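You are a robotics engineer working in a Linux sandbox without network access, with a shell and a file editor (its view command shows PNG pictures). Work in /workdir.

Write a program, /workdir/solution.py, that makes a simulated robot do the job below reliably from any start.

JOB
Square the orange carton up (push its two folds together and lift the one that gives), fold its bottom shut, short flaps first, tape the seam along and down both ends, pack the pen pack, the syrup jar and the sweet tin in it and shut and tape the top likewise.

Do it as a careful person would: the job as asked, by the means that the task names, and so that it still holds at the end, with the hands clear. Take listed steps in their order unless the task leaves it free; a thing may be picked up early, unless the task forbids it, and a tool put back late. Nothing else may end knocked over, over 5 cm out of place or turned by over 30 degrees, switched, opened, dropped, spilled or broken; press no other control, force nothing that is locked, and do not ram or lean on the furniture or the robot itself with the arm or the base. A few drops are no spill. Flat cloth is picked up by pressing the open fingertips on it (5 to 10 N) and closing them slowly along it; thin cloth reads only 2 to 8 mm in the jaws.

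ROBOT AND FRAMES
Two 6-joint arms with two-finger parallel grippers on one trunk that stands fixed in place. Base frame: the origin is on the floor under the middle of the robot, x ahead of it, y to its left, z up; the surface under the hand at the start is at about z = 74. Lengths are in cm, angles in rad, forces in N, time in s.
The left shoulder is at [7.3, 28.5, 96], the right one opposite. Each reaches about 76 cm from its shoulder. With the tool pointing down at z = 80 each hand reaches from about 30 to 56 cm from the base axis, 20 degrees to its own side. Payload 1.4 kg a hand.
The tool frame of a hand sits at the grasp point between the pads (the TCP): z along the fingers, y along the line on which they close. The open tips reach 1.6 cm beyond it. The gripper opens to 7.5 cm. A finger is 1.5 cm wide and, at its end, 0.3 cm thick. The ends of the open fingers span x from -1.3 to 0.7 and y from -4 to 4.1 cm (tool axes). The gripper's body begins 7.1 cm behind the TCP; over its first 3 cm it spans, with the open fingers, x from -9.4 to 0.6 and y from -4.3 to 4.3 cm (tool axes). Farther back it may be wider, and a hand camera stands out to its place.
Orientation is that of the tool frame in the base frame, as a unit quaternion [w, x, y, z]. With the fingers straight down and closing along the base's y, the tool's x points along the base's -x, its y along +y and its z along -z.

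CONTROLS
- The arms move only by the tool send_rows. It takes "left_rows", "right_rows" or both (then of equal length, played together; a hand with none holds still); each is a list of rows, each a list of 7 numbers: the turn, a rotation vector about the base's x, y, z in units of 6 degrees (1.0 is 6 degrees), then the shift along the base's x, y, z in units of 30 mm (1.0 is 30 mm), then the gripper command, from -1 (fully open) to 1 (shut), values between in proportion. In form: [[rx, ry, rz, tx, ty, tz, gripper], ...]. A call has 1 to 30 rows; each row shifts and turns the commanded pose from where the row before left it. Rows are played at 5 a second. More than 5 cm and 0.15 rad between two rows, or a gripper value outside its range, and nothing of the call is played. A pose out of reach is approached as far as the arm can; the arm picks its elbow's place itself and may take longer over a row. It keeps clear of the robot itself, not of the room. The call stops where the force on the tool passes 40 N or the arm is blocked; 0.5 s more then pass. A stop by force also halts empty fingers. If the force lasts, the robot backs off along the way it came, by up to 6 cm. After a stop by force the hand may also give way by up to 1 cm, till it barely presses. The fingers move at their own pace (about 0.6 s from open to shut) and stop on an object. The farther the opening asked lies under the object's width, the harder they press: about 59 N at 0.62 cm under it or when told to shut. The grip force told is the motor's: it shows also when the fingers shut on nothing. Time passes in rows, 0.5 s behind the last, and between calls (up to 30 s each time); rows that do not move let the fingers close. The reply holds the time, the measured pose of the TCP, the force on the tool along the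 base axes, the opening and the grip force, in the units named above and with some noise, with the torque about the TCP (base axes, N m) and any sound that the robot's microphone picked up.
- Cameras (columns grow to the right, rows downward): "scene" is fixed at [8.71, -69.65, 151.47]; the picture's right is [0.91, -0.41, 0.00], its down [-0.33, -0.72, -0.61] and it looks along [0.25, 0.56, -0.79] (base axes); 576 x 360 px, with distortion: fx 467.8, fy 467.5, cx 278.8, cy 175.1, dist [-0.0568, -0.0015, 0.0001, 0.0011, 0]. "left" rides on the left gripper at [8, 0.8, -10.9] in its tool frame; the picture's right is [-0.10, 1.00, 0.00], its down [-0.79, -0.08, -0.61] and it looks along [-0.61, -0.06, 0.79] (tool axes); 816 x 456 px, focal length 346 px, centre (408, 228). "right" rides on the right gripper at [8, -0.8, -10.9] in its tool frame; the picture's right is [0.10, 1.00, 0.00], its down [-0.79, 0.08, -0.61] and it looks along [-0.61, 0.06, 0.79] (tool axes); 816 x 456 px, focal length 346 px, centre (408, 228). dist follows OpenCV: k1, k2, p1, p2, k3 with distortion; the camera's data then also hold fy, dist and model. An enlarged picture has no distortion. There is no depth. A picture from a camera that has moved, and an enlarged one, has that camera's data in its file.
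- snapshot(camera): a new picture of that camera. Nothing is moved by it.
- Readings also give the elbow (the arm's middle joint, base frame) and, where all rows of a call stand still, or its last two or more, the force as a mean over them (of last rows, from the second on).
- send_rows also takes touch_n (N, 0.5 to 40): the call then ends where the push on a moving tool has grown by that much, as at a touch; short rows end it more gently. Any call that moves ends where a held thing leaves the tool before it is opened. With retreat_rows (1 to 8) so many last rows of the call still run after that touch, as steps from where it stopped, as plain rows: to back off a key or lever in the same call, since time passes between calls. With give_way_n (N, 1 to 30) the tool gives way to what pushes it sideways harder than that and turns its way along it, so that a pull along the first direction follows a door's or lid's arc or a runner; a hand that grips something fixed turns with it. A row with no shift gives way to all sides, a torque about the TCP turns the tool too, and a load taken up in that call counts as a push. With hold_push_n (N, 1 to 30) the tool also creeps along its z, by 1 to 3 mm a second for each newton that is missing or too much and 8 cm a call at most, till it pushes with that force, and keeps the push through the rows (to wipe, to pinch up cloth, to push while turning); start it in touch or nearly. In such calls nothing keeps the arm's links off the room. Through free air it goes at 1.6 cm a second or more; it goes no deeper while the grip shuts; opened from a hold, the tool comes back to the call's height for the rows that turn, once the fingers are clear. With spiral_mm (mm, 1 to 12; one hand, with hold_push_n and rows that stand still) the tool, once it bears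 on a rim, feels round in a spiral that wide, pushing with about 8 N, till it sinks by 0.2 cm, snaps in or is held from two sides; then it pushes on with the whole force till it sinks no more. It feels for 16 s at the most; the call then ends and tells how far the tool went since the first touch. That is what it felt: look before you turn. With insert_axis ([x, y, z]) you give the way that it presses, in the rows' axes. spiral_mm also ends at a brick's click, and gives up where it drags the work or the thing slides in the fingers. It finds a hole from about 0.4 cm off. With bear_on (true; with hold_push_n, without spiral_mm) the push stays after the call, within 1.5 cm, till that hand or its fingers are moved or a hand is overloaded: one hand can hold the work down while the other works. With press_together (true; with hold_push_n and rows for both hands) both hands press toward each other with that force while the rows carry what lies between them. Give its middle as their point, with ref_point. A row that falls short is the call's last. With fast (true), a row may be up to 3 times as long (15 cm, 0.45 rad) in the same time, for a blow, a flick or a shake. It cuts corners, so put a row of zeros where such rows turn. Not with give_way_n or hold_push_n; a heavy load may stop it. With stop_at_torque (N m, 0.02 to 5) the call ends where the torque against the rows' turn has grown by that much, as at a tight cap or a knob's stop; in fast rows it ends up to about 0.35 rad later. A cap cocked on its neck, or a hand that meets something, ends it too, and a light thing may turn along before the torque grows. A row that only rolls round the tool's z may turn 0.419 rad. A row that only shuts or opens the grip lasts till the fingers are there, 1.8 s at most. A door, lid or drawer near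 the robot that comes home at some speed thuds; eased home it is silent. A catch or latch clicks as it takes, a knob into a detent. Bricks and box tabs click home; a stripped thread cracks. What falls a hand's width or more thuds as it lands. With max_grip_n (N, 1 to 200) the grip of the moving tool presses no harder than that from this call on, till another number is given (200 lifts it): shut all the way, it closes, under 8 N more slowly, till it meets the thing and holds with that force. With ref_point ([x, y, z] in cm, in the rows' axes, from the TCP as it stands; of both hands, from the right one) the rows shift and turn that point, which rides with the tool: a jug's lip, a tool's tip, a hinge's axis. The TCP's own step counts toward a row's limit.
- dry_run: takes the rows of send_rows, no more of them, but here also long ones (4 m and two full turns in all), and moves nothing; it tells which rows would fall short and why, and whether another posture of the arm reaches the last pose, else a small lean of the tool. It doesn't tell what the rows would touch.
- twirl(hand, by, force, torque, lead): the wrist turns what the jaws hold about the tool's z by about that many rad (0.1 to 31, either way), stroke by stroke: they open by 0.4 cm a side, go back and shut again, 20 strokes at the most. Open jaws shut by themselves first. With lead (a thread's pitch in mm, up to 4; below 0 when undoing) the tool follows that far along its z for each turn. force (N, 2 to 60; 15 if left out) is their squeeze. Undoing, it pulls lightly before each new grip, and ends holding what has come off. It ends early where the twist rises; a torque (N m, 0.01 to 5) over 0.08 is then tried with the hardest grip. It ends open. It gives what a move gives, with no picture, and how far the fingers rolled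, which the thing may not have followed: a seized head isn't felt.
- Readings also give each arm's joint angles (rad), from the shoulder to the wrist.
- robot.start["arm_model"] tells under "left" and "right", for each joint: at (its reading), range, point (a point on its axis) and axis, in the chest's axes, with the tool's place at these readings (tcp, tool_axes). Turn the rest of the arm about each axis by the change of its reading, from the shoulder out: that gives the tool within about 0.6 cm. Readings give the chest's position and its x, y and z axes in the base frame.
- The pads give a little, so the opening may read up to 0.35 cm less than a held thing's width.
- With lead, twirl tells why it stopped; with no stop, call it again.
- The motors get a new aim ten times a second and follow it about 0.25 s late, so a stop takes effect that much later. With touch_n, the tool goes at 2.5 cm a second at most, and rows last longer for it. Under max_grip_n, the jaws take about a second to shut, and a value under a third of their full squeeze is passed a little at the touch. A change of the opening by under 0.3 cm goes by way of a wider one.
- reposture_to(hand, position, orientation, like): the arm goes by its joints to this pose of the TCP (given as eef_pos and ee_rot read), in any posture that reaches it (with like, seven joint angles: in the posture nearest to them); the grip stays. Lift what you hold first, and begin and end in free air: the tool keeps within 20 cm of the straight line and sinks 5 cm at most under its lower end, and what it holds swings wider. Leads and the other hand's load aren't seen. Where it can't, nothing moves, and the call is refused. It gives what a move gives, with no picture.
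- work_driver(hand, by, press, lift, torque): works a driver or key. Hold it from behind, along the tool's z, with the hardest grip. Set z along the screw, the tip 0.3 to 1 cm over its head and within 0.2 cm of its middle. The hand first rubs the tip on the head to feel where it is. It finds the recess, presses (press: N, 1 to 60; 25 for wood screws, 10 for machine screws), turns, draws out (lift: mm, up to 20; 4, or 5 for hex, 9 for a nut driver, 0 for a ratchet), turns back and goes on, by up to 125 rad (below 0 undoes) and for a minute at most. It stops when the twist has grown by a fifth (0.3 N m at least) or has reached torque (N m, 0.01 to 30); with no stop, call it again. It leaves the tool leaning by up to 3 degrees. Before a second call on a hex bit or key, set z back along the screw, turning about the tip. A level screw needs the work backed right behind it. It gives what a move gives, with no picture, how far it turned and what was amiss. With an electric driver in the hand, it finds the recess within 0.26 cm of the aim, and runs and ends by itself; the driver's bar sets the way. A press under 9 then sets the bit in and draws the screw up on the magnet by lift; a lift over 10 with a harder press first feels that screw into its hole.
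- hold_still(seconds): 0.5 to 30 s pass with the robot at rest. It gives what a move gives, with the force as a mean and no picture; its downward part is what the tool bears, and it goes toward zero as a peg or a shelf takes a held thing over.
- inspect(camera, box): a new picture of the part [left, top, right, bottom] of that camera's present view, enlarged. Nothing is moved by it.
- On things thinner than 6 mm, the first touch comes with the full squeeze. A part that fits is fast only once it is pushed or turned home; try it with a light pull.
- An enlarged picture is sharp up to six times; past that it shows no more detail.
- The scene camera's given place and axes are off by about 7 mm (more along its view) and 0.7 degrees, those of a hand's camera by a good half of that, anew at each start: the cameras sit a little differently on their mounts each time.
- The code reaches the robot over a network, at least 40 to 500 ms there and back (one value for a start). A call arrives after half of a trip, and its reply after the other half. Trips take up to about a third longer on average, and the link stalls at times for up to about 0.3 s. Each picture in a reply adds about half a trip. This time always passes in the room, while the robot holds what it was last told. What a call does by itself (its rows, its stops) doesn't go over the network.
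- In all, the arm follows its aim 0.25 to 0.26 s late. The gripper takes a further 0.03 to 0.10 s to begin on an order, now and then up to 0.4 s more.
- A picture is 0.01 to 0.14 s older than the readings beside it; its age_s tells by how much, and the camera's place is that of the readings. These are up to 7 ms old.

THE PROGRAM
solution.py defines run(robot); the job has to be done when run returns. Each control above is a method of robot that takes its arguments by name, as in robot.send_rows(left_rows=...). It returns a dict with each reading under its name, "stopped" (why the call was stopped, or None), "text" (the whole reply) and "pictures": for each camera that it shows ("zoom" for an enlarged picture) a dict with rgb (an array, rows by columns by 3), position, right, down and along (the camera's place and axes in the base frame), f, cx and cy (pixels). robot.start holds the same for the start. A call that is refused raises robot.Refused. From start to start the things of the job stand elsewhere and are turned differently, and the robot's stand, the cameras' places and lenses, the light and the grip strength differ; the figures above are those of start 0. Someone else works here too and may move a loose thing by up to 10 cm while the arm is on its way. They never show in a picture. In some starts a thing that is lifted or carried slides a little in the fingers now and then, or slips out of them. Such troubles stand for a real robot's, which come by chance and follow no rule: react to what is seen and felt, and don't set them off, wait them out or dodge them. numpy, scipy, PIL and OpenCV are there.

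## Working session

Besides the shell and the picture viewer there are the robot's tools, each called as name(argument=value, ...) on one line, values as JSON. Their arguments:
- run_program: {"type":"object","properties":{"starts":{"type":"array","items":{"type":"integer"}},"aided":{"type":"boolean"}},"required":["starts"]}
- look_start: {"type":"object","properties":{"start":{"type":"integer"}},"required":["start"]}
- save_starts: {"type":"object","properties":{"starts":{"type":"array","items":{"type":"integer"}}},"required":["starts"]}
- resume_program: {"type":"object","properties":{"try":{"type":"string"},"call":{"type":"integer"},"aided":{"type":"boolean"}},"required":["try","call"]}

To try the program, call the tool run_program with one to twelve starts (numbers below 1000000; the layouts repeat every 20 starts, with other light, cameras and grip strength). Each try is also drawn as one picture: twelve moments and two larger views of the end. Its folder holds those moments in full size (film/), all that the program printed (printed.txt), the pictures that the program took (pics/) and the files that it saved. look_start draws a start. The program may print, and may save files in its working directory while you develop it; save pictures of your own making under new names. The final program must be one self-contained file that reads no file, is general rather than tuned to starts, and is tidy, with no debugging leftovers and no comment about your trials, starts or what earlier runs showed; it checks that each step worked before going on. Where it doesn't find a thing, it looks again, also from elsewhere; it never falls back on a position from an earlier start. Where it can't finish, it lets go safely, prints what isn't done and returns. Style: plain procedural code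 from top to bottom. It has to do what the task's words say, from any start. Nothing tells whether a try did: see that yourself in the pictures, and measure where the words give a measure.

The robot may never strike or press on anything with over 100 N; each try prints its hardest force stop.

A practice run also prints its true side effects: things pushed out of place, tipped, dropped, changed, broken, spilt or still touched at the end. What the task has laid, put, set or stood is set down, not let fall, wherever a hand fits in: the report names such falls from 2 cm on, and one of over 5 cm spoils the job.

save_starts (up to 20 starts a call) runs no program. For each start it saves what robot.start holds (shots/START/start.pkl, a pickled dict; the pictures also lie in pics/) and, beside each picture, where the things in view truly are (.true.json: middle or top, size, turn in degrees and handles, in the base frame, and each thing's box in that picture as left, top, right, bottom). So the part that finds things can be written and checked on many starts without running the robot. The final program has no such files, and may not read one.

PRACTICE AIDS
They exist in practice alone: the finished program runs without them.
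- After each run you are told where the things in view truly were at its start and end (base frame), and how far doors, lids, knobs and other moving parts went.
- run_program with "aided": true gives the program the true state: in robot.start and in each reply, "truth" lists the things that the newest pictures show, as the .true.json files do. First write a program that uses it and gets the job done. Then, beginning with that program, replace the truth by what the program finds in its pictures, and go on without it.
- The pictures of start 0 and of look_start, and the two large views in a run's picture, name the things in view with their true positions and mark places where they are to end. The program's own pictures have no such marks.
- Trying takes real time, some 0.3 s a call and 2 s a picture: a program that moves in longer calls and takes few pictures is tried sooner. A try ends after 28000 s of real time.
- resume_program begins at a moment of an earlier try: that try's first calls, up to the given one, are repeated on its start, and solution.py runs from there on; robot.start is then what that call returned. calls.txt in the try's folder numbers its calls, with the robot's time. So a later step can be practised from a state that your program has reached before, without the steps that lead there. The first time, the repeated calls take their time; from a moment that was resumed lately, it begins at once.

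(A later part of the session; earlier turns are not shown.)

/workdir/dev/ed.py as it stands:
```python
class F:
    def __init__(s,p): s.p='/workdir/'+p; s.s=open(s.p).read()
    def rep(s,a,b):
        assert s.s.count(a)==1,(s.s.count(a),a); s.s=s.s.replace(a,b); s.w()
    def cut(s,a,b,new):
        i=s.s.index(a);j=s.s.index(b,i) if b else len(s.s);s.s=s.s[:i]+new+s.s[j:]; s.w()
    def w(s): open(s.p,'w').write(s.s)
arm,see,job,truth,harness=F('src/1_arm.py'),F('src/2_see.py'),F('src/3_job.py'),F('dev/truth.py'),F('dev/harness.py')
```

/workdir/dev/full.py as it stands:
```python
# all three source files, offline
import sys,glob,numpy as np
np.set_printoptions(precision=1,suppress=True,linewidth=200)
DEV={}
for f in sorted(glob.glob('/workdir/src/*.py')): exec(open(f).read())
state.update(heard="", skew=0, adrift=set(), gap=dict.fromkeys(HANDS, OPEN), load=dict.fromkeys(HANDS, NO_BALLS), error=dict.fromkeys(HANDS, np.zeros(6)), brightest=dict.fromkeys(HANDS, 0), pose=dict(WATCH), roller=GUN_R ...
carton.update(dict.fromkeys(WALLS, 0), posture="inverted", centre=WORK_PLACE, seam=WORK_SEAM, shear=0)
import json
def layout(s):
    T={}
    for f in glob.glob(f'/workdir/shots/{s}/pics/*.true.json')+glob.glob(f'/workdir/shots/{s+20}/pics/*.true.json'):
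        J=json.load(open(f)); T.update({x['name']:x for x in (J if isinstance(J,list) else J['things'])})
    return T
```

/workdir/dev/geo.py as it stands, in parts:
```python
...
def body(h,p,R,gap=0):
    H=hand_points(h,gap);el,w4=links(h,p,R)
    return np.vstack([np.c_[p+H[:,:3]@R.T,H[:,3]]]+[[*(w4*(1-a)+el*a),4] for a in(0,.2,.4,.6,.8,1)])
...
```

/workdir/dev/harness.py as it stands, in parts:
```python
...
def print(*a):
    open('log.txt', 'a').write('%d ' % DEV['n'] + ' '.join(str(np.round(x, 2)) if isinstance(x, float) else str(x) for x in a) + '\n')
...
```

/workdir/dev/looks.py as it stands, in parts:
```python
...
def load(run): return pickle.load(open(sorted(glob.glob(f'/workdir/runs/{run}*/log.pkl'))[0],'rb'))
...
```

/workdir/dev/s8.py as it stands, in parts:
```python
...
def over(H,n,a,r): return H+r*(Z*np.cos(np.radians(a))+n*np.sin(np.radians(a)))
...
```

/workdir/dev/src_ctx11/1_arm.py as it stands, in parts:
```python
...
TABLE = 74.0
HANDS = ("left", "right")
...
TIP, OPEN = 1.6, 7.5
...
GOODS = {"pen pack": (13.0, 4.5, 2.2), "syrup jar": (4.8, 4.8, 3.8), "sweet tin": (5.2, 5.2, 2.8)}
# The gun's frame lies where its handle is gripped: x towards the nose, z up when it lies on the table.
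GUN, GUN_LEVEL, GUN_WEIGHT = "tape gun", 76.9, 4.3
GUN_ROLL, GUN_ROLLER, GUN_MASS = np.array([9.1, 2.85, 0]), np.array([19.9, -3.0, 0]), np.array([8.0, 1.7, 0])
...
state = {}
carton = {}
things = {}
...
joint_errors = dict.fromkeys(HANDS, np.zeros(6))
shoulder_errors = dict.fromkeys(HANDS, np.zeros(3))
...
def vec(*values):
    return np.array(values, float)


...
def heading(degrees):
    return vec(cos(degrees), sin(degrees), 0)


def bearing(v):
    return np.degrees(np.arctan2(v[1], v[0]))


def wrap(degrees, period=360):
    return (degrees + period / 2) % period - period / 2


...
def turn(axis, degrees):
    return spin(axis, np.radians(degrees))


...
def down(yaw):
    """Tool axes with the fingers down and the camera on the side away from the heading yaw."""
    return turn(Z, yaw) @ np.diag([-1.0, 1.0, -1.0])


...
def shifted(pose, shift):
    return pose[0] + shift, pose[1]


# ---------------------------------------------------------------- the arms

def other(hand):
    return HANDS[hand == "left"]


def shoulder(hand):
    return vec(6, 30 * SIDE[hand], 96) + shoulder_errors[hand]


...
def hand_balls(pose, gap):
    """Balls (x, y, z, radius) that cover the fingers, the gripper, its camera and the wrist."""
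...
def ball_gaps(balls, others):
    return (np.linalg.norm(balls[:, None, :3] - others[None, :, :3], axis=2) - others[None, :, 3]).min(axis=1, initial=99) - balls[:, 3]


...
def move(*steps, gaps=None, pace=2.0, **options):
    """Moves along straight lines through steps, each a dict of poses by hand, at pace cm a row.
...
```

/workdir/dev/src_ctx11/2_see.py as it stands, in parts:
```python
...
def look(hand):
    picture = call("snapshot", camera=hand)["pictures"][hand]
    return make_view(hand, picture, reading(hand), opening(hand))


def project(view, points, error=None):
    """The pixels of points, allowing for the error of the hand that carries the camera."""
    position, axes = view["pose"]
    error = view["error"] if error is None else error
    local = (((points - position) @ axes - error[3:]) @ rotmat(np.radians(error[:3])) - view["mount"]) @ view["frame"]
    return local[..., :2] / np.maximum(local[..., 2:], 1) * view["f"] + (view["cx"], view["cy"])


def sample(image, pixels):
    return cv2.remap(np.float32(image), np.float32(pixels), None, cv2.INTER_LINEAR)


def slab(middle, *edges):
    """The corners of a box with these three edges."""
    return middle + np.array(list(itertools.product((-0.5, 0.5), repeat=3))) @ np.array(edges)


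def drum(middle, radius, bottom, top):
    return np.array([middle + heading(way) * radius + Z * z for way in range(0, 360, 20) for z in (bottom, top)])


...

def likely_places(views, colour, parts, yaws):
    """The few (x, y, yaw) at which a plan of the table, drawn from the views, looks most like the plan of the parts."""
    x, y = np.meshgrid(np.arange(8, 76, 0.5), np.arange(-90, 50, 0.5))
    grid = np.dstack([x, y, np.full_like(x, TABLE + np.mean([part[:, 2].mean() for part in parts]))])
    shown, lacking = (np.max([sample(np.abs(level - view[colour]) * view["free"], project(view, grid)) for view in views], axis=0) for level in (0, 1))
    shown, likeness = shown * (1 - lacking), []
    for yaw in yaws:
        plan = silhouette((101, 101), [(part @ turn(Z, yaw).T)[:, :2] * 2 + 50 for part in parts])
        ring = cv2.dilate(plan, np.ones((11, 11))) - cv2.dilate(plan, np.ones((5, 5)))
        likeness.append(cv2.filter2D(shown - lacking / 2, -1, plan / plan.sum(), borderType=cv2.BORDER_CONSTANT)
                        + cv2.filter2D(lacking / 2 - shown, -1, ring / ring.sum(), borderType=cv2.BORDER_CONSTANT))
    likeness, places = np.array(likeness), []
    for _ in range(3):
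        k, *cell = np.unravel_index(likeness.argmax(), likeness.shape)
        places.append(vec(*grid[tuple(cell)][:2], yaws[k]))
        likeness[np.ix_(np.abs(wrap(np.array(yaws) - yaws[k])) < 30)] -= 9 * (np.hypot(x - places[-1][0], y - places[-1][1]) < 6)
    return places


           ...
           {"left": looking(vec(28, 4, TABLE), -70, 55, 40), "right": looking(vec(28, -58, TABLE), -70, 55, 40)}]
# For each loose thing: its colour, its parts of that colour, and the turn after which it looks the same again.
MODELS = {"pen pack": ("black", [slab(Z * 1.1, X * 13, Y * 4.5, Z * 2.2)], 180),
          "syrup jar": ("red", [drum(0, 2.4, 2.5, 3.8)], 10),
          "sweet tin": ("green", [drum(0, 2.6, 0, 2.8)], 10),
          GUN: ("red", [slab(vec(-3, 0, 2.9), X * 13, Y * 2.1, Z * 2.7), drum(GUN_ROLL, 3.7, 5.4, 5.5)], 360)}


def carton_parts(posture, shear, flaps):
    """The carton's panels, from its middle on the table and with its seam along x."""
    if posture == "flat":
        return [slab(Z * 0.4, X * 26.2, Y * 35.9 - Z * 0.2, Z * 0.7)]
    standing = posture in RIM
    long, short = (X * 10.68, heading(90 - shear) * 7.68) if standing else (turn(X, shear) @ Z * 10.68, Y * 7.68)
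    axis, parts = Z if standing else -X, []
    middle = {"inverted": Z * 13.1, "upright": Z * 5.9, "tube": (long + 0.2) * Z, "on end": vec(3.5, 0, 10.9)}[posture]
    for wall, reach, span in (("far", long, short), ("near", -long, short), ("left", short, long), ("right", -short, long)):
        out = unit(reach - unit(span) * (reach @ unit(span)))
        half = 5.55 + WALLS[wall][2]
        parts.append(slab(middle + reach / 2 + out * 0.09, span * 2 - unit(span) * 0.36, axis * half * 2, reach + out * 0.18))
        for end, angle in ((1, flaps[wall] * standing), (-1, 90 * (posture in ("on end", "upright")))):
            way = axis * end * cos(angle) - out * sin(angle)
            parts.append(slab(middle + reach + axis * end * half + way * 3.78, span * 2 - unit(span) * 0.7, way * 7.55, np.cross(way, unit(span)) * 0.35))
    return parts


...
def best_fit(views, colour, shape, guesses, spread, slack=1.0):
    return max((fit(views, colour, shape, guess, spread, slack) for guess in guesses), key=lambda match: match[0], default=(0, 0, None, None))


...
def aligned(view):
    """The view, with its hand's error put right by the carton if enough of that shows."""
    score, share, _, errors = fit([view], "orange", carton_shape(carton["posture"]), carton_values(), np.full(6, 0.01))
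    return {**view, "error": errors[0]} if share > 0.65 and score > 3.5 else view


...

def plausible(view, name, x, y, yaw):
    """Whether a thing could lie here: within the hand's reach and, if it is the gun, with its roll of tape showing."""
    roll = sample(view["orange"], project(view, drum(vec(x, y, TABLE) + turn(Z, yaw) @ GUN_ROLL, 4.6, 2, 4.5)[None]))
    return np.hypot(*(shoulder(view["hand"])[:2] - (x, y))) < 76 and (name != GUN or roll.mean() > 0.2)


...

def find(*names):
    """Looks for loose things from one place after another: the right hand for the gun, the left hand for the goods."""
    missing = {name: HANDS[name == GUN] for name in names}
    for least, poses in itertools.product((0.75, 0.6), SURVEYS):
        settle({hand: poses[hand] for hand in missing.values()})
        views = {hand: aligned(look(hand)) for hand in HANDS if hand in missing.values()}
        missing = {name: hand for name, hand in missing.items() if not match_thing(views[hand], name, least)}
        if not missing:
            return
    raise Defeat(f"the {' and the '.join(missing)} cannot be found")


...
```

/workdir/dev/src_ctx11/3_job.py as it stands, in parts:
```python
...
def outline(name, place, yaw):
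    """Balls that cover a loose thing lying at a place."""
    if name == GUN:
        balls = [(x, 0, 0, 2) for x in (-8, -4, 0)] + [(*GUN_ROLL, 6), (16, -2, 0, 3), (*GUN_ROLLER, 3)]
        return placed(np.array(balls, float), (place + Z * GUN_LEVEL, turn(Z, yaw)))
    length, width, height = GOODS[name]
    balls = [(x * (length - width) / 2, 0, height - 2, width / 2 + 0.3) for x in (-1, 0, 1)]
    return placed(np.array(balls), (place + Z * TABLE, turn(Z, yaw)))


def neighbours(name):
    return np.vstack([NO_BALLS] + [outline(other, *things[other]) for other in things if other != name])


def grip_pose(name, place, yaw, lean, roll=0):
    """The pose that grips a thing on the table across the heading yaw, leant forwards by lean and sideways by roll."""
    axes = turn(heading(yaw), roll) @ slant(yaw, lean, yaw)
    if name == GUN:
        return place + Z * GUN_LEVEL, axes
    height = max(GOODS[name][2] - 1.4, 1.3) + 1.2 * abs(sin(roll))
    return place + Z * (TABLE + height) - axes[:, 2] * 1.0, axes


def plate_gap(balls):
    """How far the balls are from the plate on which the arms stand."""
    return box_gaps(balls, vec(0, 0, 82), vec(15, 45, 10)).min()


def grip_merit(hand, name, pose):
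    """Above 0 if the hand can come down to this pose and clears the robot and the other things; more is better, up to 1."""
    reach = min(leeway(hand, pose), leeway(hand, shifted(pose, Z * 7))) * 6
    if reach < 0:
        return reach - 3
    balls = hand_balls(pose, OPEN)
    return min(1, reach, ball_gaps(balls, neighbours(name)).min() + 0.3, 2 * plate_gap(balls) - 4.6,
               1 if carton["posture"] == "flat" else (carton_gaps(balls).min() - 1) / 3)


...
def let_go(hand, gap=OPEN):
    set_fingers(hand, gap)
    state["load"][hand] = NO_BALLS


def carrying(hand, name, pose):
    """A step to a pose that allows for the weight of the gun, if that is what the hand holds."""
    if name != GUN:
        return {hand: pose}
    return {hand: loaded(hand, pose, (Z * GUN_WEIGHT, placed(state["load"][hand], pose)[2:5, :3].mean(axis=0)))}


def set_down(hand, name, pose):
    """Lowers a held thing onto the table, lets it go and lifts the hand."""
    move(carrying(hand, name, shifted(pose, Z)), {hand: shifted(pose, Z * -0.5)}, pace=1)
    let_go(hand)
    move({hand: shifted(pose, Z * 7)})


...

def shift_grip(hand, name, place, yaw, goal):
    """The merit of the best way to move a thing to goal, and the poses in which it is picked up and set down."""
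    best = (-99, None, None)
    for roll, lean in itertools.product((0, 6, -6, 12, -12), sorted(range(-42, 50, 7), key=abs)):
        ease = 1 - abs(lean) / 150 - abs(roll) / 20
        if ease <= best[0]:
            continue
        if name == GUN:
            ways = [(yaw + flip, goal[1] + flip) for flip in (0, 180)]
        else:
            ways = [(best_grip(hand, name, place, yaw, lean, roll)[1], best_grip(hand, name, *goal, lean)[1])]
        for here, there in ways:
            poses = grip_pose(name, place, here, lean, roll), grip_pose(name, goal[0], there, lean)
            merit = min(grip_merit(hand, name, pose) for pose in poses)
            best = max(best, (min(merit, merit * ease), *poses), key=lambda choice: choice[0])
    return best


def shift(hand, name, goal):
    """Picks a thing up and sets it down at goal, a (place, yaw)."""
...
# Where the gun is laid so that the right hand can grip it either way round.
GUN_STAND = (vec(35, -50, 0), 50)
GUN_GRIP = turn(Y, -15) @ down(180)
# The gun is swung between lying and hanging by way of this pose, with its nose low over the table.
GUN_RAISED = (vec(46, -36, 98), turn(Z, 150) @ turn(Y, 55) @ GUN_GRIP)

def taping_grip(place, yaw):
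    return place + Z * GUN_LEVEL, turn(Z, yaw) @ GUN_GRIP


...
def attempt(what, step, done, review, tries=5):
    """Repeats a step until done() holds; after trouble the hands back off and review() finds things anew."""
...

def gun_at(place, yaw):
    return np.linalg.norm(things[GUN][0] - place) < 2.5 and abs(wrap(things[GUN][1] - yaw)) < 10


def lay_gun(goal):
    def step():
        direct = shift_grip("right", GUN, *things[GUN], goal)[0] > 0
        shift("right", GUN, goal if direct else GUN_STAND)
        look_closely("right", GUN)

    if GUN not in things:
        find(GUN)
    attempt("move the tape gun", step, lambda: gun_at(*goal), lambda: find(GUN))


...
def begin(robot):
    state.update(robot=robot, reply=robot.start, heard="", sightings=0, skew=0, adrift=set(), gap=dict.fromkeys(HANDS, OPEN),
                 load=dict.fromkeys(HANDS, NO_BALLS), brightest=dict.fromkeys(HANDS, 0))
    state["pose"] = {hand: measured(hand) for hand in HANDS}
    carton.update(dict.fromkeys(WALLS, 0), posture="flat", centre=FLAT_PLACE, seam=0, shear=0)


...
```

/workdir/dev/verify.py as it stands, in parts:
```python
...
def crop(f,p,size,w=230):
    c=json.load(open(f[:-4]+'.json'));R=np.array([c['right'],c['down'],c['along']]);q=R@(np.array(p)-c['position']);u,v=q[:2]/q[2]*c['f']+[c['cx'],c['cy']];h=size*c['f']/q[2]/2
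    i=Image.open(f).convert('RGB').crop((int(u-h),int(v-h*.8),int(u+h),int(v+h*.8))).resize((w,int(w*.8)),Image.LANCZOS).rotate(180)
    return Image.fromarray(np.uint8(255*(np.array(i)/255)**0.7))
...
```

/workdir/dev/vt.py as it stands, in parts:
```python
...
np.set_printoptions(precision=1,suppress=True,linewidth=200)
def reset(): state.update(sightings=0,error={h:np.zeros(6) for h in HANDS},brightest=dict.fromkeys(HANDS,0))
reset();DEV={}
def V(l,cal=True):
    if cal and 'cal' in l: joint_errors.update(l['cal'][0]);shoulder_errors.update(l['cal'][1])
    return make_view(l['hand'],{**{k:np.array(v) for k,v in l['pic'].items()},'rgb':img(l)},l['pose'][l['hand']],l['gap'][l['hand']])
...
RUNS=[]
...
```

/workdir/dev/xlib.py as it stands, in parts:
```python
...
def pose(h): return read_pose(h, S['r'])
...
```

```bash
cd /workdir && cat > /tmp/e.py <<'E'
from ed import *
arm.rep('''GUN, GUN_LEVEL, GUN_WEIGHT = "tape gun", 76.9, 4.3''','''GUN, GUN_WEIGHT = "tape gun", 4.3''')
arm.rep('''    return pose[0] + shift, pose[1]
''','''    return pose[0] + shift, pose[1]


def gun_frame(place, yaw, keel):
    """The gun's frame when it rests on the table keeled over by an angle: 0 is flat, 90 on its roll of tape and 180 upside down."""
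    pitch, height = (np.interp(keel, (0, 25, 90, 180), values) for values in ((0, 12, 21, 4), (2.9, 3.8, 4.6, 2.4)))
    return place + Z * (TABLE + height), turn(Z, yaw) @ turn(Y, -pitch) @ turn(X, -keel)
''')
see.cut('# For each loose thing: its colour','def carton_parts','''# For each loose thing: its colour, its parts of that colour, and the turn after which it looks the same again.
MODELS = {"pen pack": ("black", [slab(Z * 1.1, X * 13, Y * 4.5, Z * 2.2)], 180),
          "syrup jar": ("red", [drum(0, 2.4, 2.5, 3.8)], 10),
          "sweet tin": ("green", [drum(0, 2.6, 0, 2.8)], 10),
          GUN: ("red", [slab(X * -3, X * 13, Y * 2.1, Z * 2.7), drum(GUN_ROLL, 3.7, 2.5, 2.6)], 360)}
# What the gun's side plate leaves to be seen of its handle and hub from below.
GUN_UNDERSIDE = [slab(X * -4, X * 11, Y * 2.1, Z * 2.7), drum(GUN_ROLL, 3.7, -2.6, -2.5)[2:18]]


''')
see.cut('def plausible','def find(','''def plausible(view, name, keel, x, y, yaw):
    """Whether a thing could lie here: within the hand's reach and, if it is the gun, with its roll of tape showing."""
    position, axes = gun_frame(vec(x, y, 0), yaw, keel)
    roll = sample(view["orange"], project(view, position + drum(GUN_ROLL, 4.6, -0.9, 1.6)[None] @ axes.T))
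    return np.hypot(*(shoulder(view["hand"])[:2] - (x, y))) < 76 and (name != GUN or roll.mean() > 0.2)


def fit_thing(view, name, keel, parts):
    """The score, the matching share and the (x, y, yaw) of the best fit of a thing's parts, with the angle by which it has keeled over."""
    colour, _, period = MODELS[name]
    if name == GUN:
        position, axes = gun_frame(Z * -TABLE, 0, keel)
        parts = [position + part @ axes.T for part in parts]
    guesses = [vec(*things[name][0][:2], things[name][1])] if name in things else []
    guesses += [place for place in likely_places([view], colour, parts, range(0, period, 10)) if plausible(view, name, keel, *place)]
    return *best_fit([view], colour, lambda: parts, guesses, vec(3, 3, 15), 0.4)[:3], keel


def match_thing(view, name, least, keels=(0, 90, 180)):
    """Notes where a thing lies, and for the gun which way up, if at least this share of its outline is found in the view."""
    _, parts, period = MODELS[name]
    sides = [(0, parts), (90, parts), (90, GUN_UNDERSIDE), (180, GUN_UNDERSIDE)]
    fits = [fit_thing(view, name, *side) for side in sides if side[0] in (keels if name == GUN else [0])]
    _, share, values, keel = max(fits, key=lambda match: match[0])
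    DEV["share"], DEV["fits"] = f"{share:.2f}" + f" k{keel}" * (keel > 0), fits
    if share >= least:
        things[name] = vec(*values[:2], 0), wrap(values[2], period)
        if name == GUN:
            state["keel"] = keel
    return share >= least


def look_closely(hand, name):
    return match_thing(look(hand), name, 0.5, [state["keel"]])


''')
job.rep('(place + Z * GUN_LEVEL, turn(Z, yaw)))','gun_frame(place, yaw, state["keel"]))')
job.rep('''        return place + Z * GUN_LEVEL, axes''','''        return gun_frame(place, yaw, state["keel"])[0], axes''')
job.rep('''    return place + Z * GUN_LEVEL, turn(Z, yaw) @ GUN_GRIP''','''    position, axes = gun_frame(place, yaw, 0)
    return position, axes @ GUN_GRIP''')
job.rep('sightings=0, skew=0,','sightings=0, skew=0, keel=0,')
E
./py /tmp/e.py; sed -i 's/sightings=0,error/sightings=0,keel=0,error/' dev/vt.py; sed -i 's/skew=0, adrift/skew=0, keel=0, adrift/' dev/full.py
cat > dev/vgun.py <<'E'
from vt import *
import fnmatch
def tg(l):
    t=l['truth'][GUN];return vec(*t['handles'][0][:2],0)+heading(t['yaw'])*3.7,t['yaw'],90*round(t.get('tilt',0)/90)
for r in [r for r in RUNS if any(fnmatch.fnmatch(r,a) for a in sys.argv[2:])]:
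    reset();L=load(r)['looks'];k=0
    for l in L:
        if l['hand']!='right':continue
        k+=1
        use=l['kind'] in('find','<dictcomp>') and GUN in l['truth'] and 'true' not in l and (sys.argv[1]=='all' or tg(l)[2]>0)
        if k<6 or use:v=V(l)
        if not use:continue
        carton.update(l['carton']);things.clear();v=aligned(v);ok=match_thing(v,GUN,0.6);p,y,ke=tg(l)
        e=f"{np.linalg.norm(things[GUN][0]-p):.1f} {wrap(things[GUN][1]-y):.0f} {'WRONG' if state['keel']!=ke else ''}" if ok else 'no'
        if sys.argv[1]!='all' or 'WRONG' in e or (ok and sorted(f[0] for f in DEV['fits'])[-2]>.85*max(f[0] for f in DEV['fits'])):print(r,l['n'],ke,GUN in l['seen'],' '.join(f"{f[0]:.1f}/{f[1]:.2f}" for f in DEV['fits']),e)
E
./py dev/vgun.py tilt 076_start48 076_start21 081_start53; time ./py dev/vgun.py all '08[13]*'
```

```text
076_start21 238 90 True 2.5/0.65 0.7/0.26 0.9/0.33 0.9/0.33 3.3 -8 WRONG
076_start21 240 90 True 2.5/0.65 4.2/0.77 2.8/0.63 2.5/0.60 1.5 -11 
076_start21 242 90 True 1.2/0.37 0.3/0.11 0.3/0.12 0.3/0.14 no
076_start21 244 90 True 2.4/0.62 1.4/0.43 1.1/0.36 1.0/0.36 3.4 -10 WRONG
076_start21 246 90 True 2.8/0.70 2.5/0.54 2.8/0.63 2.5/0.59 3.5 -15 
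076_start21 255 90 True 2.5/0.65 0.4/0.19 0.3/0.16 0.8/0.31 2.7 -8 WRONG
076_start21 257 90 False 2.9/0.73 2.6/0.55 2.9/0.65 2.5/0.59 14.0 70 WRONG
076_start21 259 90 True 1.2/0.37 0.2/0.10 0.3/0.12 0.2/0.11 no
076_start21 261 90 True 2.6/0.65 0.9/0.32 0.9/0.32 0.9/0.33 3.1 -9 WRONG
076_start21 263 90 False 2.3/0.49 4.0/0.75 3.0/0.68 2.6/0.62 1.7 -10 
076_start21 267 90 True 2.5/0.63 1.1/0.35 1.0/0.35 1.0/0.36 3.3 -10 WRONG
076_start21 269 90 False 3.2/0.77 2.4/0.52 2.9/0.65 2.5/0.59 14.0 70 WRONG
076_start21 271 90 True 1.2/0.37 0.2/0.09 0.2/0.11 0.3/0.12 no
076_start21 273 90 True 2.6/0.65 0.9/0.31 1.0/0.33 1.0/0.36 3.2 -8 WRONG
076_start21 275 90 False 2.2/0.48 4.0/0.75 2.9/0.66 0.0/0.00 1.6 -10 
076_start21 279 90 True 2.6/0.65 1.0/0.34 0.9/0.32 0.9/0.33 3.2 -9 WRONG
076_start21 281 90 False 3.0/0.74 4.1/0.76 3.2/0.70 2.5/0.59 1.6 -10 
076_start21 285 90 True 2.6/0.65 0.8/0.28 1.0/0.34 0.9/0.33 3.3 -9 WRONG
076_start21 287 90 False 2.3/0.49 2.5/0.54 3.2/0.70 2.6/0.62 3.8 -15 
076_start21 289 90 True 1.2/0.37 0.2/0.08 0.2/0.11 0.3/0.14 no
076_start21 291 90 True 2.9/0.80 0.7/0.25 0.9/0.33 1.0/0.35 21.4 147 WRONG
076_start21 293 90 False 2.7/0.68 2.3/0.50 2.9/0.65 2.5/0.59 3.6 -14 
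076_start21 297 90 True 2.6/0.66 0.0/0.00 0.7/0.28 1.0/0.36 3.3 -8 WRONG
076_start21 299 90 False 2.4/0.63 2.3/0.51 2.6/0.61 2.4/0.57 3.6 -14 
076_start21 301 90 True 1.2/0.39 0.3/0.15 0.3/0.13 0.2/0.11 no
076_start21 303 90 True 2.6/0.65 1.0/0.34 1.0/0.34 1.0/0.36 3.3 -9 WRONG
076_start21 305 90 True 3.0/0.75 2.5/0.53 3.1/0.68 2.5/0.60 3.6 -15 
076_start21 311 90 True 2.8/0.77 0.8/0.29 1.0/0.35 1.0/0.35 21.5 147 WRONG
076_start21 313 90 False 2.7/0.69 2.3/0.50 3.0/0.67 2.5/0.59 3.5 -14 
076_start21 315 90 True 1.4/0.43 0.3/0.15 0.3/0.13 0.2/0.11 no
076_start21 317 90 True 2.8/0.69 0.7/0.26 0.9/0.32 0.9/0.34 3.4 -8 WRONG
076_start21 319 90 False 2.5/0.66 2.3/0.51 3.0/0.67 2.5/0.59 3.5 -14 
076_start21 323 90 True 2.7/0.68 0.0/0.00 0.7/0.27 1.0/0.35 3.3 -8 WRONG
076_start21 325 90 False 2.5/0.64 2.5/0.53 3.0/0.67 2.5/0.59 3.6 -15 
076_start21 327 90 True 1.2/0.37 0.2/0.10 0.3/0.13 0.2/0.11 no
076_start21 329 90 True 2.7/0.75 0.8/0.29 1.1/0.36 1.0/0.36 21.5 147 WRONG
076_start21 331 90 False 2.7/0.68 2.3/0.51 3.0/0.67 2.6/0.61 3.7 -15 
076_start21 335 90 True 2.8/0.69 0.9/0.30 0.8/0.29 1.0/0.34 3.1 -8 WRONG
076_start21 337 90 False 3.2/0.78 2.3/0.51 2.9/0.65 2.5/0.59 13.8 69 WRONG
076_start21 339 90 True 1.2/0.37 0.2/0.10 0.2/0.11 0.3/0.14 no
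076_start21 341 90 True 2.9/0.81 1.3/0.39 1.0/0.33 1.0/0.36 21.5 147 WRONG
076_start21 343 90 False 2.9/0.73 2.4/0.52 2.8/0.64 2.5/0.59 14.0 70 WRONG
076_start21 347 90 True 2.7/0.67 0.9/0.30 0.9/0.32 0.9/0.34 3.2 -8 WRONG
076_start21 349 90 False 3.3/0.80 2.3/0.51 3.0/0.67 0.0/0.00 14.1 69 WRONG
076_start21 351 90 True 1.2/0.37 0.2/0.10 0.4/0.20 0.2/0.11 no
076_start21 353 90 True 2.8/0.77 0.9/0.31 1.1/0.36 1.0/0.35 21.5 147 WRONG
076_start21 355 90 False 2.9/0.72 2.3/0.51 2.7/0.62 2.4/0.57 13.9 70 WRONG
076_start21 359 90 True 2.6/0.66 0.8/0.28 0.7/0.28 1.0/0.36 3.0 -8 WRONG
076_start21 361 90 False 3.2/0.78 2.5/0.53 2.9/0.65 2.5/0.59 13.8 69 WRONG
076_start21 363 90 True 1.2/0.37 0.2/0.10 0.2/0.11 0.2/0.11 no
076_start21 365 90 True 2.6/0.65 1.0/0.33 0.9/0.32 0.9/0.34 3.3 -9 WRONG
076_start21 367 90 False 2.8/0.71 2.4/0.53 2.9/0.65 2.5/0.59 3.6 -14 
076_start21 371 90 True 2.8/0.69 0.8/0.29 1.0/0.34 1.0/0.34 3.2 -9 WRONG
076_start21 373 90 False 3.0/0.73 2.3/0.51 2.9/0.65 2.5/0.59 13.8 69 WRONG
076_start21 375 90 True 1.2/0.37 0.2/0.10 0.2/0.11 0.2/0.11 no
076_start21 377 90 True 2.6/0.65 0.8/0.29 1.1/0.36 1.0/0.36 3.3 -9 WRONG
076_start21 379 90 False 2.7/0.68 2.3/0.51 3.0/0.67 2.5/0.59 3.6 -14 
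076_start21 385 90 True 2.6/0.65 0.9/0.30 1.0/0.33 1.0/0.36 3.4 -9 WRONG
076_start21 387 90 False 2.4/0.63 2.6/0.55 2.9/0.65 2.5/0.59 3.6 -14 
076_start21 389 90 True 1.2/0.37 0.2/0.10 0.2/0.11 0.3/0.14 no
076_start21 391 90 True 2.9/0.80 0.8/0.29 1.2/0.38 1.0/0.36 21.4 147 WRONG
076_start21 393 90 False 2.8/0.70 2.4/0.53 2.8/0.63 2.5/0.59 3.5 -14 
076_start21 397 90 True 2.7/0.74 0.7/0.25 0.9/0.32 1.1/0.38 21.3 147 WRONG
076_start21 399 90 False 2.6/0.65 2.3/0.51 2.7/0.62 2.4/0.57 3.5 -14 
076_start21 401 90 True 1.2/0.37 0.2/0.10 0.2/0.11 0.2/0.09 no
076_start21 403 90 True 2.5/0.63 0.8/0.28 0.9/0.32 0.9/0.34 3.3 -9 WRONG
076_start21 405 90 False 2.4/0.61 2.3/0.51 2.8/0.63 2.4/0.57 3.5 -14 
076_start21 409 90 True 2.6/0.65 0.7/0.26 0.7/0.27 1.0/0.34 3.2 -9 WRONG
076_start21 411 90 False 2.8/0.70 2.2/0.49 2.7/0.62 2.4/0.58 13.7 68 WRONG
076_start21 413 90 True 1.2/0.37 0.3/0.11 0.3/0.13 0.2/0.11 no
076_start21 415 90 True 2.6/0.65 0.9/0.32 1.0/0.33 0.9/0.33 3.3 -10 WRONG
076_start21 417 90 False 2.7/0.67 2.1/0.47 2.9/0.65 2.4/0.57 3.4 -15 
076_start21 421 90 True 2.7/0.67 0.7/0.26 0.8/0.29 1.0/0.35 3.2 -9 WRONG
076_start21 423 90 True 2.9/0.72 2.1/0.47 2.9/0.65 2.4/0.57 3.5 -14 
076_start21 425 90 True 1.1/0.35 0.3/0.11 0.3/0.13 0.3/0.17 no
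076_start21 427 90 True 2.7/0.74 0.9/0.30 0.8/0.29 0.9/0.33 21.4 147 WRONG
076_start21 429 90 True 2.6/0.65 2.1/0.48 2.8/0.64 2.4/0.57 3.5 -14 
076_start21 433 90 True 2.6/0.65 0.7/0.26 0.8/0.29 1.0/0.35 3.2 -9 WRONG
076_start21 435 90 True 2.6/0.66 2.2/0.49 3.0/0.67 2.4/0.57 3.6 -14 
076_start21 437 90 True 1.1/0.35 0.2/0.10 0.3/0.12 0.2/0.11 no
076_start21 439 90 True 2.6/0.65 0.8/0.28 0.8/0.29 1.0/0.35 3.3 -9 WRONG
076_start21 441 90 True 2.7/0.67 2.2/0.49 2.9/0.65 2.4/0.56 3.5 -15 
076_start21 445 90 True 2.7/0.67 0.8/0.28 0.8/0.29 1.2/0.40 3.2 -9 WRONG
076_start21 447 90 True 2.8/0.70 2.1/0.48 3.0/0.66 2.4/0.58 3.5 -15 
076_start21 449 90 True 1.1/0.36 0.3/0.11 0.2/0.11 0.3/0.16 no
076_start21 451 90 True 2.6/0.65 0.8/0.28 1.0/0.34 0.9/0.33 3.3 -9 WRONG
076_start21 453 90 False 2.6/0.66 2.3/0.50 2.9/0.65 2.4/0.57 3.6 -14 
076_start21 459 90 True 2.6/0.65 0.8/0.28 1.1/0.36 0.9/0.33 3.3 -9 WRONG
076_start21 461 90 False 2.4/0.62 2.1/0.47 2.9/0.64 2.4/0.57 3.5 -14 
076_start21 463 90 True 1.1/0.35 0.2/0.10 0.3/0.13 0.3/0.14 no
076_start21 465 90 True 2.6/0.65 0.9/0.30 0.9/0.31 1.0/0.35 3.3 -9 WRONG
076_start21 467 90 False 2.7/0.68 2.2/0.48 2.8/0.64 2.4/0.57 3.5 -14 
076_start21 471 90 True 2.6/0.65 1.0/0.33 0.8/0.29 1.0/0.35 3.1 -9 WRONG
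076_start21 473 90 False 2.8/0.69 2.1/0.47 2.8/0.64 2.4/0.56 13.7 68 WRONG
076_start21 475 90 True 1.1/0.36 0.2/0.10 0.3/0.13 0.3/0.14 no
076_start21 477 90 True 2.6/0.65 0.8/0.28 0.8/0.29 1.1/0.38 3.3 -9 WRONG
076_start21 479 90 False 2.7/0.67 2.2/0.49 2.8/0.64 2.4/0.56 3.5 -14 
076_start21 483 90 True 2.7/0.67 0.6/0.24 0.8/0.29 0.9/0.33 3.1 -9 WRONG
076_start21 485 90 False 2.7/0.68 2.1/0.48 2.8/0.63 2.3/0.55 3.5 -14 
076_start21 487 90 True 1.2/0.37 0.2/0.10 0.3/0.12 0.2/0.11 no
076_start21 489 90 True 2.6/0.65 0.8/0.28 0.9/0.32 1.0/0.35 3.3 -9 WRONG
076_start21 491 90 False 2.8/0.69 2.2/0.49 2.8/0.64 2.4/0.56 3.5 -14 
076_start21 495 90 True 2.7/0.74 0.8/0.28 0.8/0.29 1.0/0.35 21.3 147 WRONG
076_start21 497 90 False 2.4/0.61 2.1/0.48 3.0/0.67 2.4/0.57 3.5 -15 
076_start21 499 90 True 1.1/0.35 0.2/0.10 0.3/0.13 0.2/0.11 no
076_start21 501 90 True 2.7/0.67 0.8/0.28 0.9/0.32 1.1/0.38 3.2 -9 WRONG
076_start21 503 90 False 2.8/0.70 1.9/0.45 2.9/0.65 2.3/0.55 3.6 -14 
076_start21 507 90 True 2.7/0.67 0.7/0.26 0.8/0.29 0.9/0.34 3.2 -9 WRONG
076_start21 509 90 False 2.6/0.65 2.2/0.49 3.0/0.67 2.4/0.57 3.6 -14 
076_start21 511 90 True 1.0/0.31 0.3/0.11 0.2/0.11 0.2/0.09 no
076_start21 513 90 True 2.6/0.65 0.9/0.30 1.0/0.33 0.9/0.34 3.3 -9 WRONG
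076_start21 515 90 False 2.8/0.71 2.4/0.52 3.1/0.68 2.5/0.59 3.6 -14 
076_start21 519 90 True 2.6/0.65 0.7/0.26 0.8/0.29 1.0/0.36 3.2 -9 WRONG
076_start21 521 90 False 2.6/0.65 2.2/0.48 2.9/0.64 2.4/0.56 3.5 -14 
076_start21 523 90 True 1.1/0.36 0.2/0.08 0.4/0.18 0.2/0.11 no
076_start21 525 90 True 2.6/0.65 0.8/0.28 0.8/0.29 1.0/0.35 3.3 -9 WRONG
076_start21 527 90 False 2.7/0.69 2.4/0.52 2.9/0.66 2.4/0.58 3.5 -14 
076_start21 533 90 True 2.7/0.68 0.0/0.00 0.7/0.27 1.0/0.36 3.2 -8 WRONG
076_start21 535 90 False 1.9/0.43 2.1/0.48 2.9/0.65 2.2/0.54 3.5 -14 
076_start21 537 90 True 0.9/0.31 0.3/0.11 0.3/0.13 0.2/0.11 no
076_start21 539 90 True 2.7/0.67 0.3/0.14 0.6/0.25 1.0/0.35 3.1 -8 WRONG
076_start21 541 90 False 2.7/0.68 2.1/0.48 2.9/0.65 2.4/0.56 3.5 -14 
076_start21 545 90 True 2.7/0.68 0.0/0.00 0.9/0.33 1.0/0.35 3.2 -8 WRONG
076_start21 547 90 False 2.6/0.65 2.1/0.48 2.8/0.64 2.4/0.56 3.5 -14 
076_start21 549 90 True 1.1/0.36 0.3/0.11 0.2/0.11 0.2/0.11 no
076_start21 551 90 True 2.6/0.65 0.7/0.26 0.9/0.32 1.0/0.35 3.3 -9 WRONG
076_start21 553 90 False 2.4/0.62 2.2/0.48 2.8/0.64 2.4/0.56 3.5 -14 
076_start21 555 90 True 1.1/0.34 0.3/0.11 0.3/0.13 0.2/0.11 no
076_start48 495 180 True 0.0/0.00 0.0/0.00 0.0/0.00 0.0/0.00 no
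076_start48 497 180 True 0.0/0.00 0.0/0.00 0.0/0.00 0.0/0.00 no
076_start48 499 180 True 0.0/0.00 0.0/0.00 0.0/0.00 0.0/0.00 no
076_start48 501 180 True 0.0/0.00 0.0/0.00 0.0/0.00 0.0/0.00 no
076_start48 503 180 True 0.0/0.00 0.0/0.00 0.0/0.00 0.0/0.00 no
076_start48 505 180 True 0.0/0.00 0.0/0.00 0.0/0.00 0.0/0.00 no
081_start53 827 90 True 0.9/0.32 3.5/0.91 1.8/0.56 0.7/0.28 0.4 -1 
081_start53 829 90 True 0.8/0.28 3.9/0.82 1.4/0.42 0.5/0.22 0.9 -0 
081_start53 831 90 True 0.0/0.00 0.0/0.00 0.0/0.00 0.0/0.00 no
081_start53 833 90 True 0.9/0.24 4.1/0.81 1.4/0.40 0.8/0.25 0.6 0 
081_start53 835 90 True 1.0/0.35 3.3/0.90 1.5/0.48 1.2/0.53 0.5 -1 
081_start53 837 90 True 0.8/0.28 3.9/0.82 1.4/0.43 0.6/0.22 0.9 -0 
081_start53 839 90 True 0.0/0.00 0.0/0.00 0.0/0.00 0.0/0.00 no
081_start53 841 90 True 0.8/0.23 4.0/0.80 1.4/0.40 0.8/0.25 0.7 -0 
real	0m39.045s
user	0m38.194s
sys	0m0.706s
```

```bash
cd /workdir && cat > /tmp/a.py <<'E'
from vt import *
from PIL import Image
out=[]
for r,ns in (('076_start21',(238,240,244,246)),('076_start48',(495,497,499)),('081_start53',(831,))):
    reset();L=load(r)['looks'];joint_errors.update(dict.fromkeys(HANDS,np.zeros(6)));shoulder_errors.update(dict.fromkeys(HANDS,np.zeros(3)))
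    for l in L[:12]:V(l)
    for l in L:
        if l['n'] in ns:
            v=V(l);t=l['truth'][GUN];u,w=project(v,vec(*t['centre']));h=20*346/np.linalg.norm(v['position']-t['centre'])
            im=np.uint8(np.dstack([v['red']*255,v['orange']*200,v['rgb'].mean(axis=2)*.7*v['free']]))
            out.append(Image.fromarray(im).crop((int(u-h),int(w-h),int(u+h),int(w+h))).resize((280,280),Image.LANCZOS).rotate(180));print(t['centre'],t['yaw'])
W=Image.new('RGB',(4*280,560))
for k,i in enumerate(out):W.paste(i,(k%4*280,k//4*280))
W.save('v/a.png')
E
./py /tmp/a.py
```

```text
[49.0, -31.8, 78.9] 129.0
[49.0, -31.8, 78.9] 129.0
[49.0, -31.8, 78.9] 129.0
[49.0, -31.8, 78.9] 129.0
[37.4, -48.5, 76.7] 177.0
[37.4, -48.5, 76.7] 177.0
[37.4, -48.5, 76.7] 177.0
[49.3, -42.4, 78.9] 138.0
```

View /workdir/v/a.png

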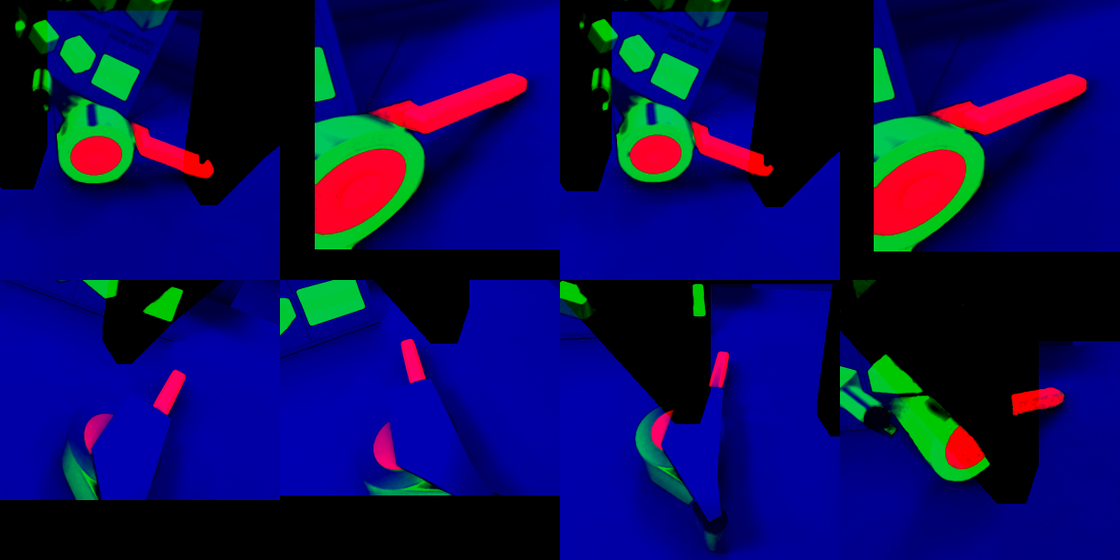

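```bash
cd /workdir && cat > /tmp/e.py <<'E'
from ed import *
see.rep('''def likely_places(views, colour, parts, yaws):
    """The few (x, y, yaw) at which a plan of the table, drawn from the views, looks most like the plan of the parts."""
    x, y = np.meshgrid(np.arange(8, 76, 0.5), np.arange(-90, 50, 0.5))
    grid = np.dstack([x, y, np.full_like(x, TABLE + np.mean([part[:, 2].mean() for part in parts]))])
''','''def table_grid(height):
    return np.dstack(np.meshgrid(np.arange(8, 76, 0.5), np.arange(-90, 50, 0.5), TABLE + height))


def likely_places(views, colour, parts, yaws):
    """The few (x, y, yaw) at which a plan of the table, drawn from the views, looks most like the plan of the parts."""
    grid = table_grid(np.mean([part[:, 2].mean() for part in parts]))
''')
see.rep('''(np.hypot(x - places[-1][0], y - places[-1][1]) < 6)
    return places
''','''(np.linalg.norm((grid - places[-1])[..., :2], axis=2) < 6)
    return places


def paired_places(view, colour, parts):
    """The (x, y, yaw) at which two patches of a colour could be the two parts of a model."""
    _, _, sizes, pixels = cv2.connectedComponentsWithStats(cv2.erode(np.uint8(view[colour] > 0.5), np.ones((5, 5))))
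    middles, places = [part.mean(axis=0) for part in parts], []
    grids, span = [table_grid(middle[2]).reshape(-1, 3) for middle in middles], middles[1] - middles[0]
    for pair in itertools.permutations(pixels[np.argsort(-sizes[:, cv2.CC_STAT_AREA])[1:6]], 2):
        a, b = (grid[np.linalg.norm(project(view, grid) - pixel, axis=1).argmin()] for grid, pixel in zip(grids, pair))
        yaw = bearing(b - a) - bearing(span)
        if abs(np.linalg.norm(b - a) - np.linalg.norm(span)) < 5:
            places.append(vec(*(a + b - turn(Z, yaw) @ sum(middles))[:2] / 2, yaw))
    return places
''')
see.cut('def plausible','def match_thing','''def fit_thing(view, name, keel, parts):
    """The score, the matching share and the (x, y, yaw) of the best fit of a thing's parts, with the angle by which it has keeled over."""
    colour, _, period = MODELS[name]
    if name == GUN:
        position, axes = gun_frame(Z * -TABLE, 0, keel)
        parts = [position + part @ axes.T for part in parts]
    places = paired_places(view, colour, parts) if name == GUN else likely_places([view], colour, parts, range(0, period, 10))
    guesses = [vec(*things[name][0][:2], things[name][1])] if name in things else []
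    guesses += [place for place in places if np.linalg.norm((place - shoulder(view["hand"]))[:2]) < 76]
    return *best_fit([view], colour, lambda: parts, guesses, vec(3, 3, 15), 0.4)[:3], keel


''')
E
./py /tmp/e.py
cat > dev/vgun.py <<'E'
from vt import *
import fnmatch
def tg(l):
    t=l['truth'][GUN];return vec(*t['handles'][0][:2],0)+heading(t['yaw'])*3.7,t['yaw'],90*round(t.get('tilt',0)/90)
for r in [r for r in RUNS if any(fnmatch.fnmatch(r,a) for a in sys.argv[2:])]:
    reset();L=load(r)['looks'];k=0;joint_errors.update(dict.fromkeys(HANDS,np.zeros(6)));shoulder_errors.update(dict.fromkeys(HANDS,np.zeros(3)));o=[]
    for l in L:
        if l['hand']!='right' or len(o)>int(os.environ.get('N',7)):continue
        k+=1
        use=l['kind'] in('find','<dictcomp>') and GUN in l['truth'] and 'true' not in l and (sys.argv[1]=='all' or tg(l)[2]>0)
        if k<6 or use:v=V(l)
        if not use:continue
        carton.update(l['carton']);things.clear();v=aligned(v);ok=match_thing(v,GUN,0.6);p,y,ke=tg(l)
        o.append(f"{l['n']}:"+(f"{DEV['share'][1:]} {np.linalg.norm(things[GUN][0]-p):.1f},{wrap(things[GUN][1]-y):.0f}{' WRONG' if state['keel']!=ke else ''}" if ok else 'no'))
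    print(r[:4]+r[9:],' | '.join(o))
E
./py dev/vgun.py tilt 076_start48 076_start21 081_start53; N=3 ./py dev/vgun.py all '08[13]*' '079*'
```

```text
076_21 238:.80 k90 3.2,-13 | 240:.76 k90 1.7,-10 | 242:.91 k90 2.4,-1 | 244:.83 k90 2.9,-12 | 246:.76 k90 1.7,-10 | 255:.84 k90 2.4,-11 | 257:.78 k90 1.7,-9 | 259:.91 k90 2.6,-0
076_48 495:.62 k180 1.1,0 | 497:.65 k180 0.2,-3 | 499:.63 k180 0.5,1 | 501:.66 k180 1.0,0 | 503:.65 k180 0.4,-3 | 505:.62 k180 0.5,1
081_53 827:.91 k90 0.5,-1 | 829:.82 k90 1.1,-1 | 831:.84 k90 0.5,-2 | 833:.81 k90 0.8,-0 | 835:.90 k90 0.6,-1 | 837:.82 k90 1.0,-0 | 839:.84 k90 0.4,-1 | 841:.80 k90 0.6,0
079_21 5:.91 1.1,-2
079_25 5:.96 0.5,-0
079_40 5:no
079_44 5:.92 0.4,-0
079_46 5:.93 0.7,-1
079_47 9:.91 2.1,1
079_49 
079_50 5:no
079_51 5:.94 1.1,0
079_52 
079_53 5:.91 0.4,-1
079_54 5:no
081_21 6:.92 0.9,-2 | 268:.92 0.5,-1
081_25 6:.96 0.6,-0
081_40 6:no | 8:.93 0.3,-1
081_44 6:.92 0.6,-0
081_46 6:.92 0.8,-1
081_47 9:no
081_49 
081_51 6:.92 0.8,-0 | 471:.92 0.6,-2 | 473:.90 0.1,-0 | 475:.92 0.3,0
081_52 6:.92 1.9,-2
081_53 5:.91 0.5,-1 | 827:.91 k90 0.5,-1 | 829:.82 k90 1.1,-1 | 831:.84 k90 0.5,-2
083_21 6:.92 0.9,-2
083_25 6:.96 0.7,-0
083_44 6:.92 0.6,-0
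083_46 6:.92 0.8,-1
083_51 6:.92 0.9,0
083_52 6:.92 1.8,-2
083_55 6:no
083_56 6:.93 0.4,-1
083_57 6:no | 223:.92 0.7,-2 | 546:.93 0.3,-1 | 561:.93 0.3,-1
083_58 6:.95 0.9,-0 | 9:.95 0.6,-0 | 12:.88 0.3,1
```

```bash
cd /workdir && cat > /tmp/e.py <<'E'
from ed import *
job.rep('''    """Lowers a held thing onto the table, lets it go and lifts the hand."""
    move(carrying(hand, name, shifted(pose, Z)), {hand: shifted(pose, Z * -0.5)}, pace=1)
    let_go(hand)
    move({hand: shifted(pose, Z * 7)})
''','''    """Lowers a held thing onto the table, lets it go and lifts the hand; a finger that is under the thing is drawn out first."""
    move(carrying(hand, name, shifted(pose, Z)), {hand: shifted(pose, Z * -0.5)}, pace=1)
    let_go(hand)
    back = pose[1][:, 2] * -6 * (abs(pose[1][2, 1]) > 0.5)
    move({hand: shifted(pose, back)}, {hand: shifted(pose, back + Z * 7)})
''')
job.rep('''def shift_grip(''','''def righted(pose, place, yaw):
    """A pose for setting the gun down, rolled so that one that has keeled over tips a quarter turn nearer to flat when it is let go."""
    position, axes = gun_frame(place, yaw, {0: 0, 90: 25, 180: 102}[state["keel"]])
    return position, axes @ gun_frame(place, yaw, state["keel"])[1].T @ pose[1]


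def shift_grip(''')
job.rep('''            merit = min(grip_merit(hand, name, pose) for pose in poses)
''','''            if name == GUN:
                poses = poses[0], righted(poses[1], *goal)
            merit = min(grip_merit(hand, name, pose) for pose in poses)
''')
job.rep('''clears the robot and the other things; more''','''clears the table, the robot and the other things; more''')
job.rep('''    return min(1, reach, ball_gaps(balls, neighbours(name)).min() + 0.3, 2 * plate_gap(balls) - 4.6,
''','''    body = balls[balls[:, 3] > 1.5]
    return min(1, reach, ball_gaps(balls, neighbours(name)).min() + 0.3, 2 * plate_gap(balls) - 4.6, (body[:, 2] - body[:, 3]).min() - TABLE,
''')
job.rep('''GUN_STAND = (vec(35, -50, 0), 50)
''','''GUN_STAND = (vec(35, -50, 0), 50)
# Where the hand has room to lie on its side.
GUN_RIGHTING = (vec(42, -48, 0), -110)
''')
job.rep('''        direct = shift_grip("right", GUN, *things[GUN], goal)[0] > 0
        shift("right", GUN, goal if direct else GUN_STAND)
        look_closely("right", GUN)

    if GUN not in things:
        find(GUN)
''','''        direct = shift_grip("right", GUN, *things[GUN], goal)[0] > 0
        shift("right", GUN, goal if direct else GUN_STAND)
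        look_closely("right", GUN)

    if GUN not in things:
        find_gun()
''')
job.rep('''lambda: gun_at(*goal), lambda: find(GUN))''','''lambda: gun_at(*goal), find_gun)''')
job.rep('''def gun_at(''','''def find_gun():
    """Finds the gun and, if it has keeled over, lays it flat."""
    def step():
        shift("right", GUN, GUN_RIGHTING)
        review()

    def review():
        things.pop(GUN, None)
        find(GUN)

    review()
    attempt("lay the tape gun flat", step, lambda: state["keel"] == 0, review)


def gun_at(''')
E
./py /tmp/e.py
cat > /tmp/a.py <<'E'
from full import *
for keel in (90,180):
    state['keel']=keel
    for p in ((52,-36),(43,-50),(33,-40),(40,-60)):
        print(keel,p,np.array([shift_grip('right',GUN,vec(*p,0),yaw,GUN_RIGHTING)[0] for yaw in range(0,360,30)]))
state['keel']=0
for n in GOODS:
    print(n,[round((lambda b:(b[:,2]-b[:,3])[b[:,3]>1.5].min()-TABLE)(hand_balls(grip_pose(n,vec(40,10,0),0,l,r),OPEN)),1).item() for l,r in((-42,0),(-42,12),(-35,0),(-28,12),(0,12),(40,0),(49,0),(49,12))])
E
./py /tmp/a.py
```

```text
90 (52, -36) [-0.  -0.  -0.  -0.  -0.1 -0.1 -0.1 -0.1 -0.  -0.  -0.  -0. ]
90 (43, -50) [-0.  -0.  -0.  -0.  -0.1 -0.1 -0.1 -0.  -0.  -0.  -0.  -0. ]
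90 (33, -40) [-0.  -0.  -0.  -0.  -0.1 -0.1 -0.1 -0.1 -0.  -0.  -0.  -0. ]
90 (40, -60) [-0.  -0.  -0.  -0.1 -0.1 -0.1 -0.1 -0.  -0.  -0.  -0.  -0. ]
180 (52, -36) [-4.8 -3.  -0.1 -0.1 -0.1 -3.3 -3.3 -3.3 -0.1 -0.1 -0.2 -3.8]
180 (43, -50) [-0.3 -0.1 -0.1 -0.1 -3.3 -3.3 -3.3 -0.1 -0.1 -0.1 -0.3 -3.5]
180 (33, -40) [-0.1 -0.1 -0.1 -0.1 -3.  -3.3 -3.3 -0.1 -0.1 -0.1 -0.1 -0.1]
180 (40, -60) [-0.3 -0.1 -0.1 -3.3 -3.3 -3.3 -3.3 -0.1 -0.1 -0.2 -3.8 -3.8]
pen pack [1.1, 0.7, 2.6, 2.7, 4.0, 3.1, 0.9, 1.1]
syrup jar [2.2, 1.8, 3.7, 3.8, 5.1, 4.2, 2.0, 2.2]
sweet tin [1.2, 0.8, 2.7, 2.8, 4.1, 3.2, 1.0, 1.2]
```

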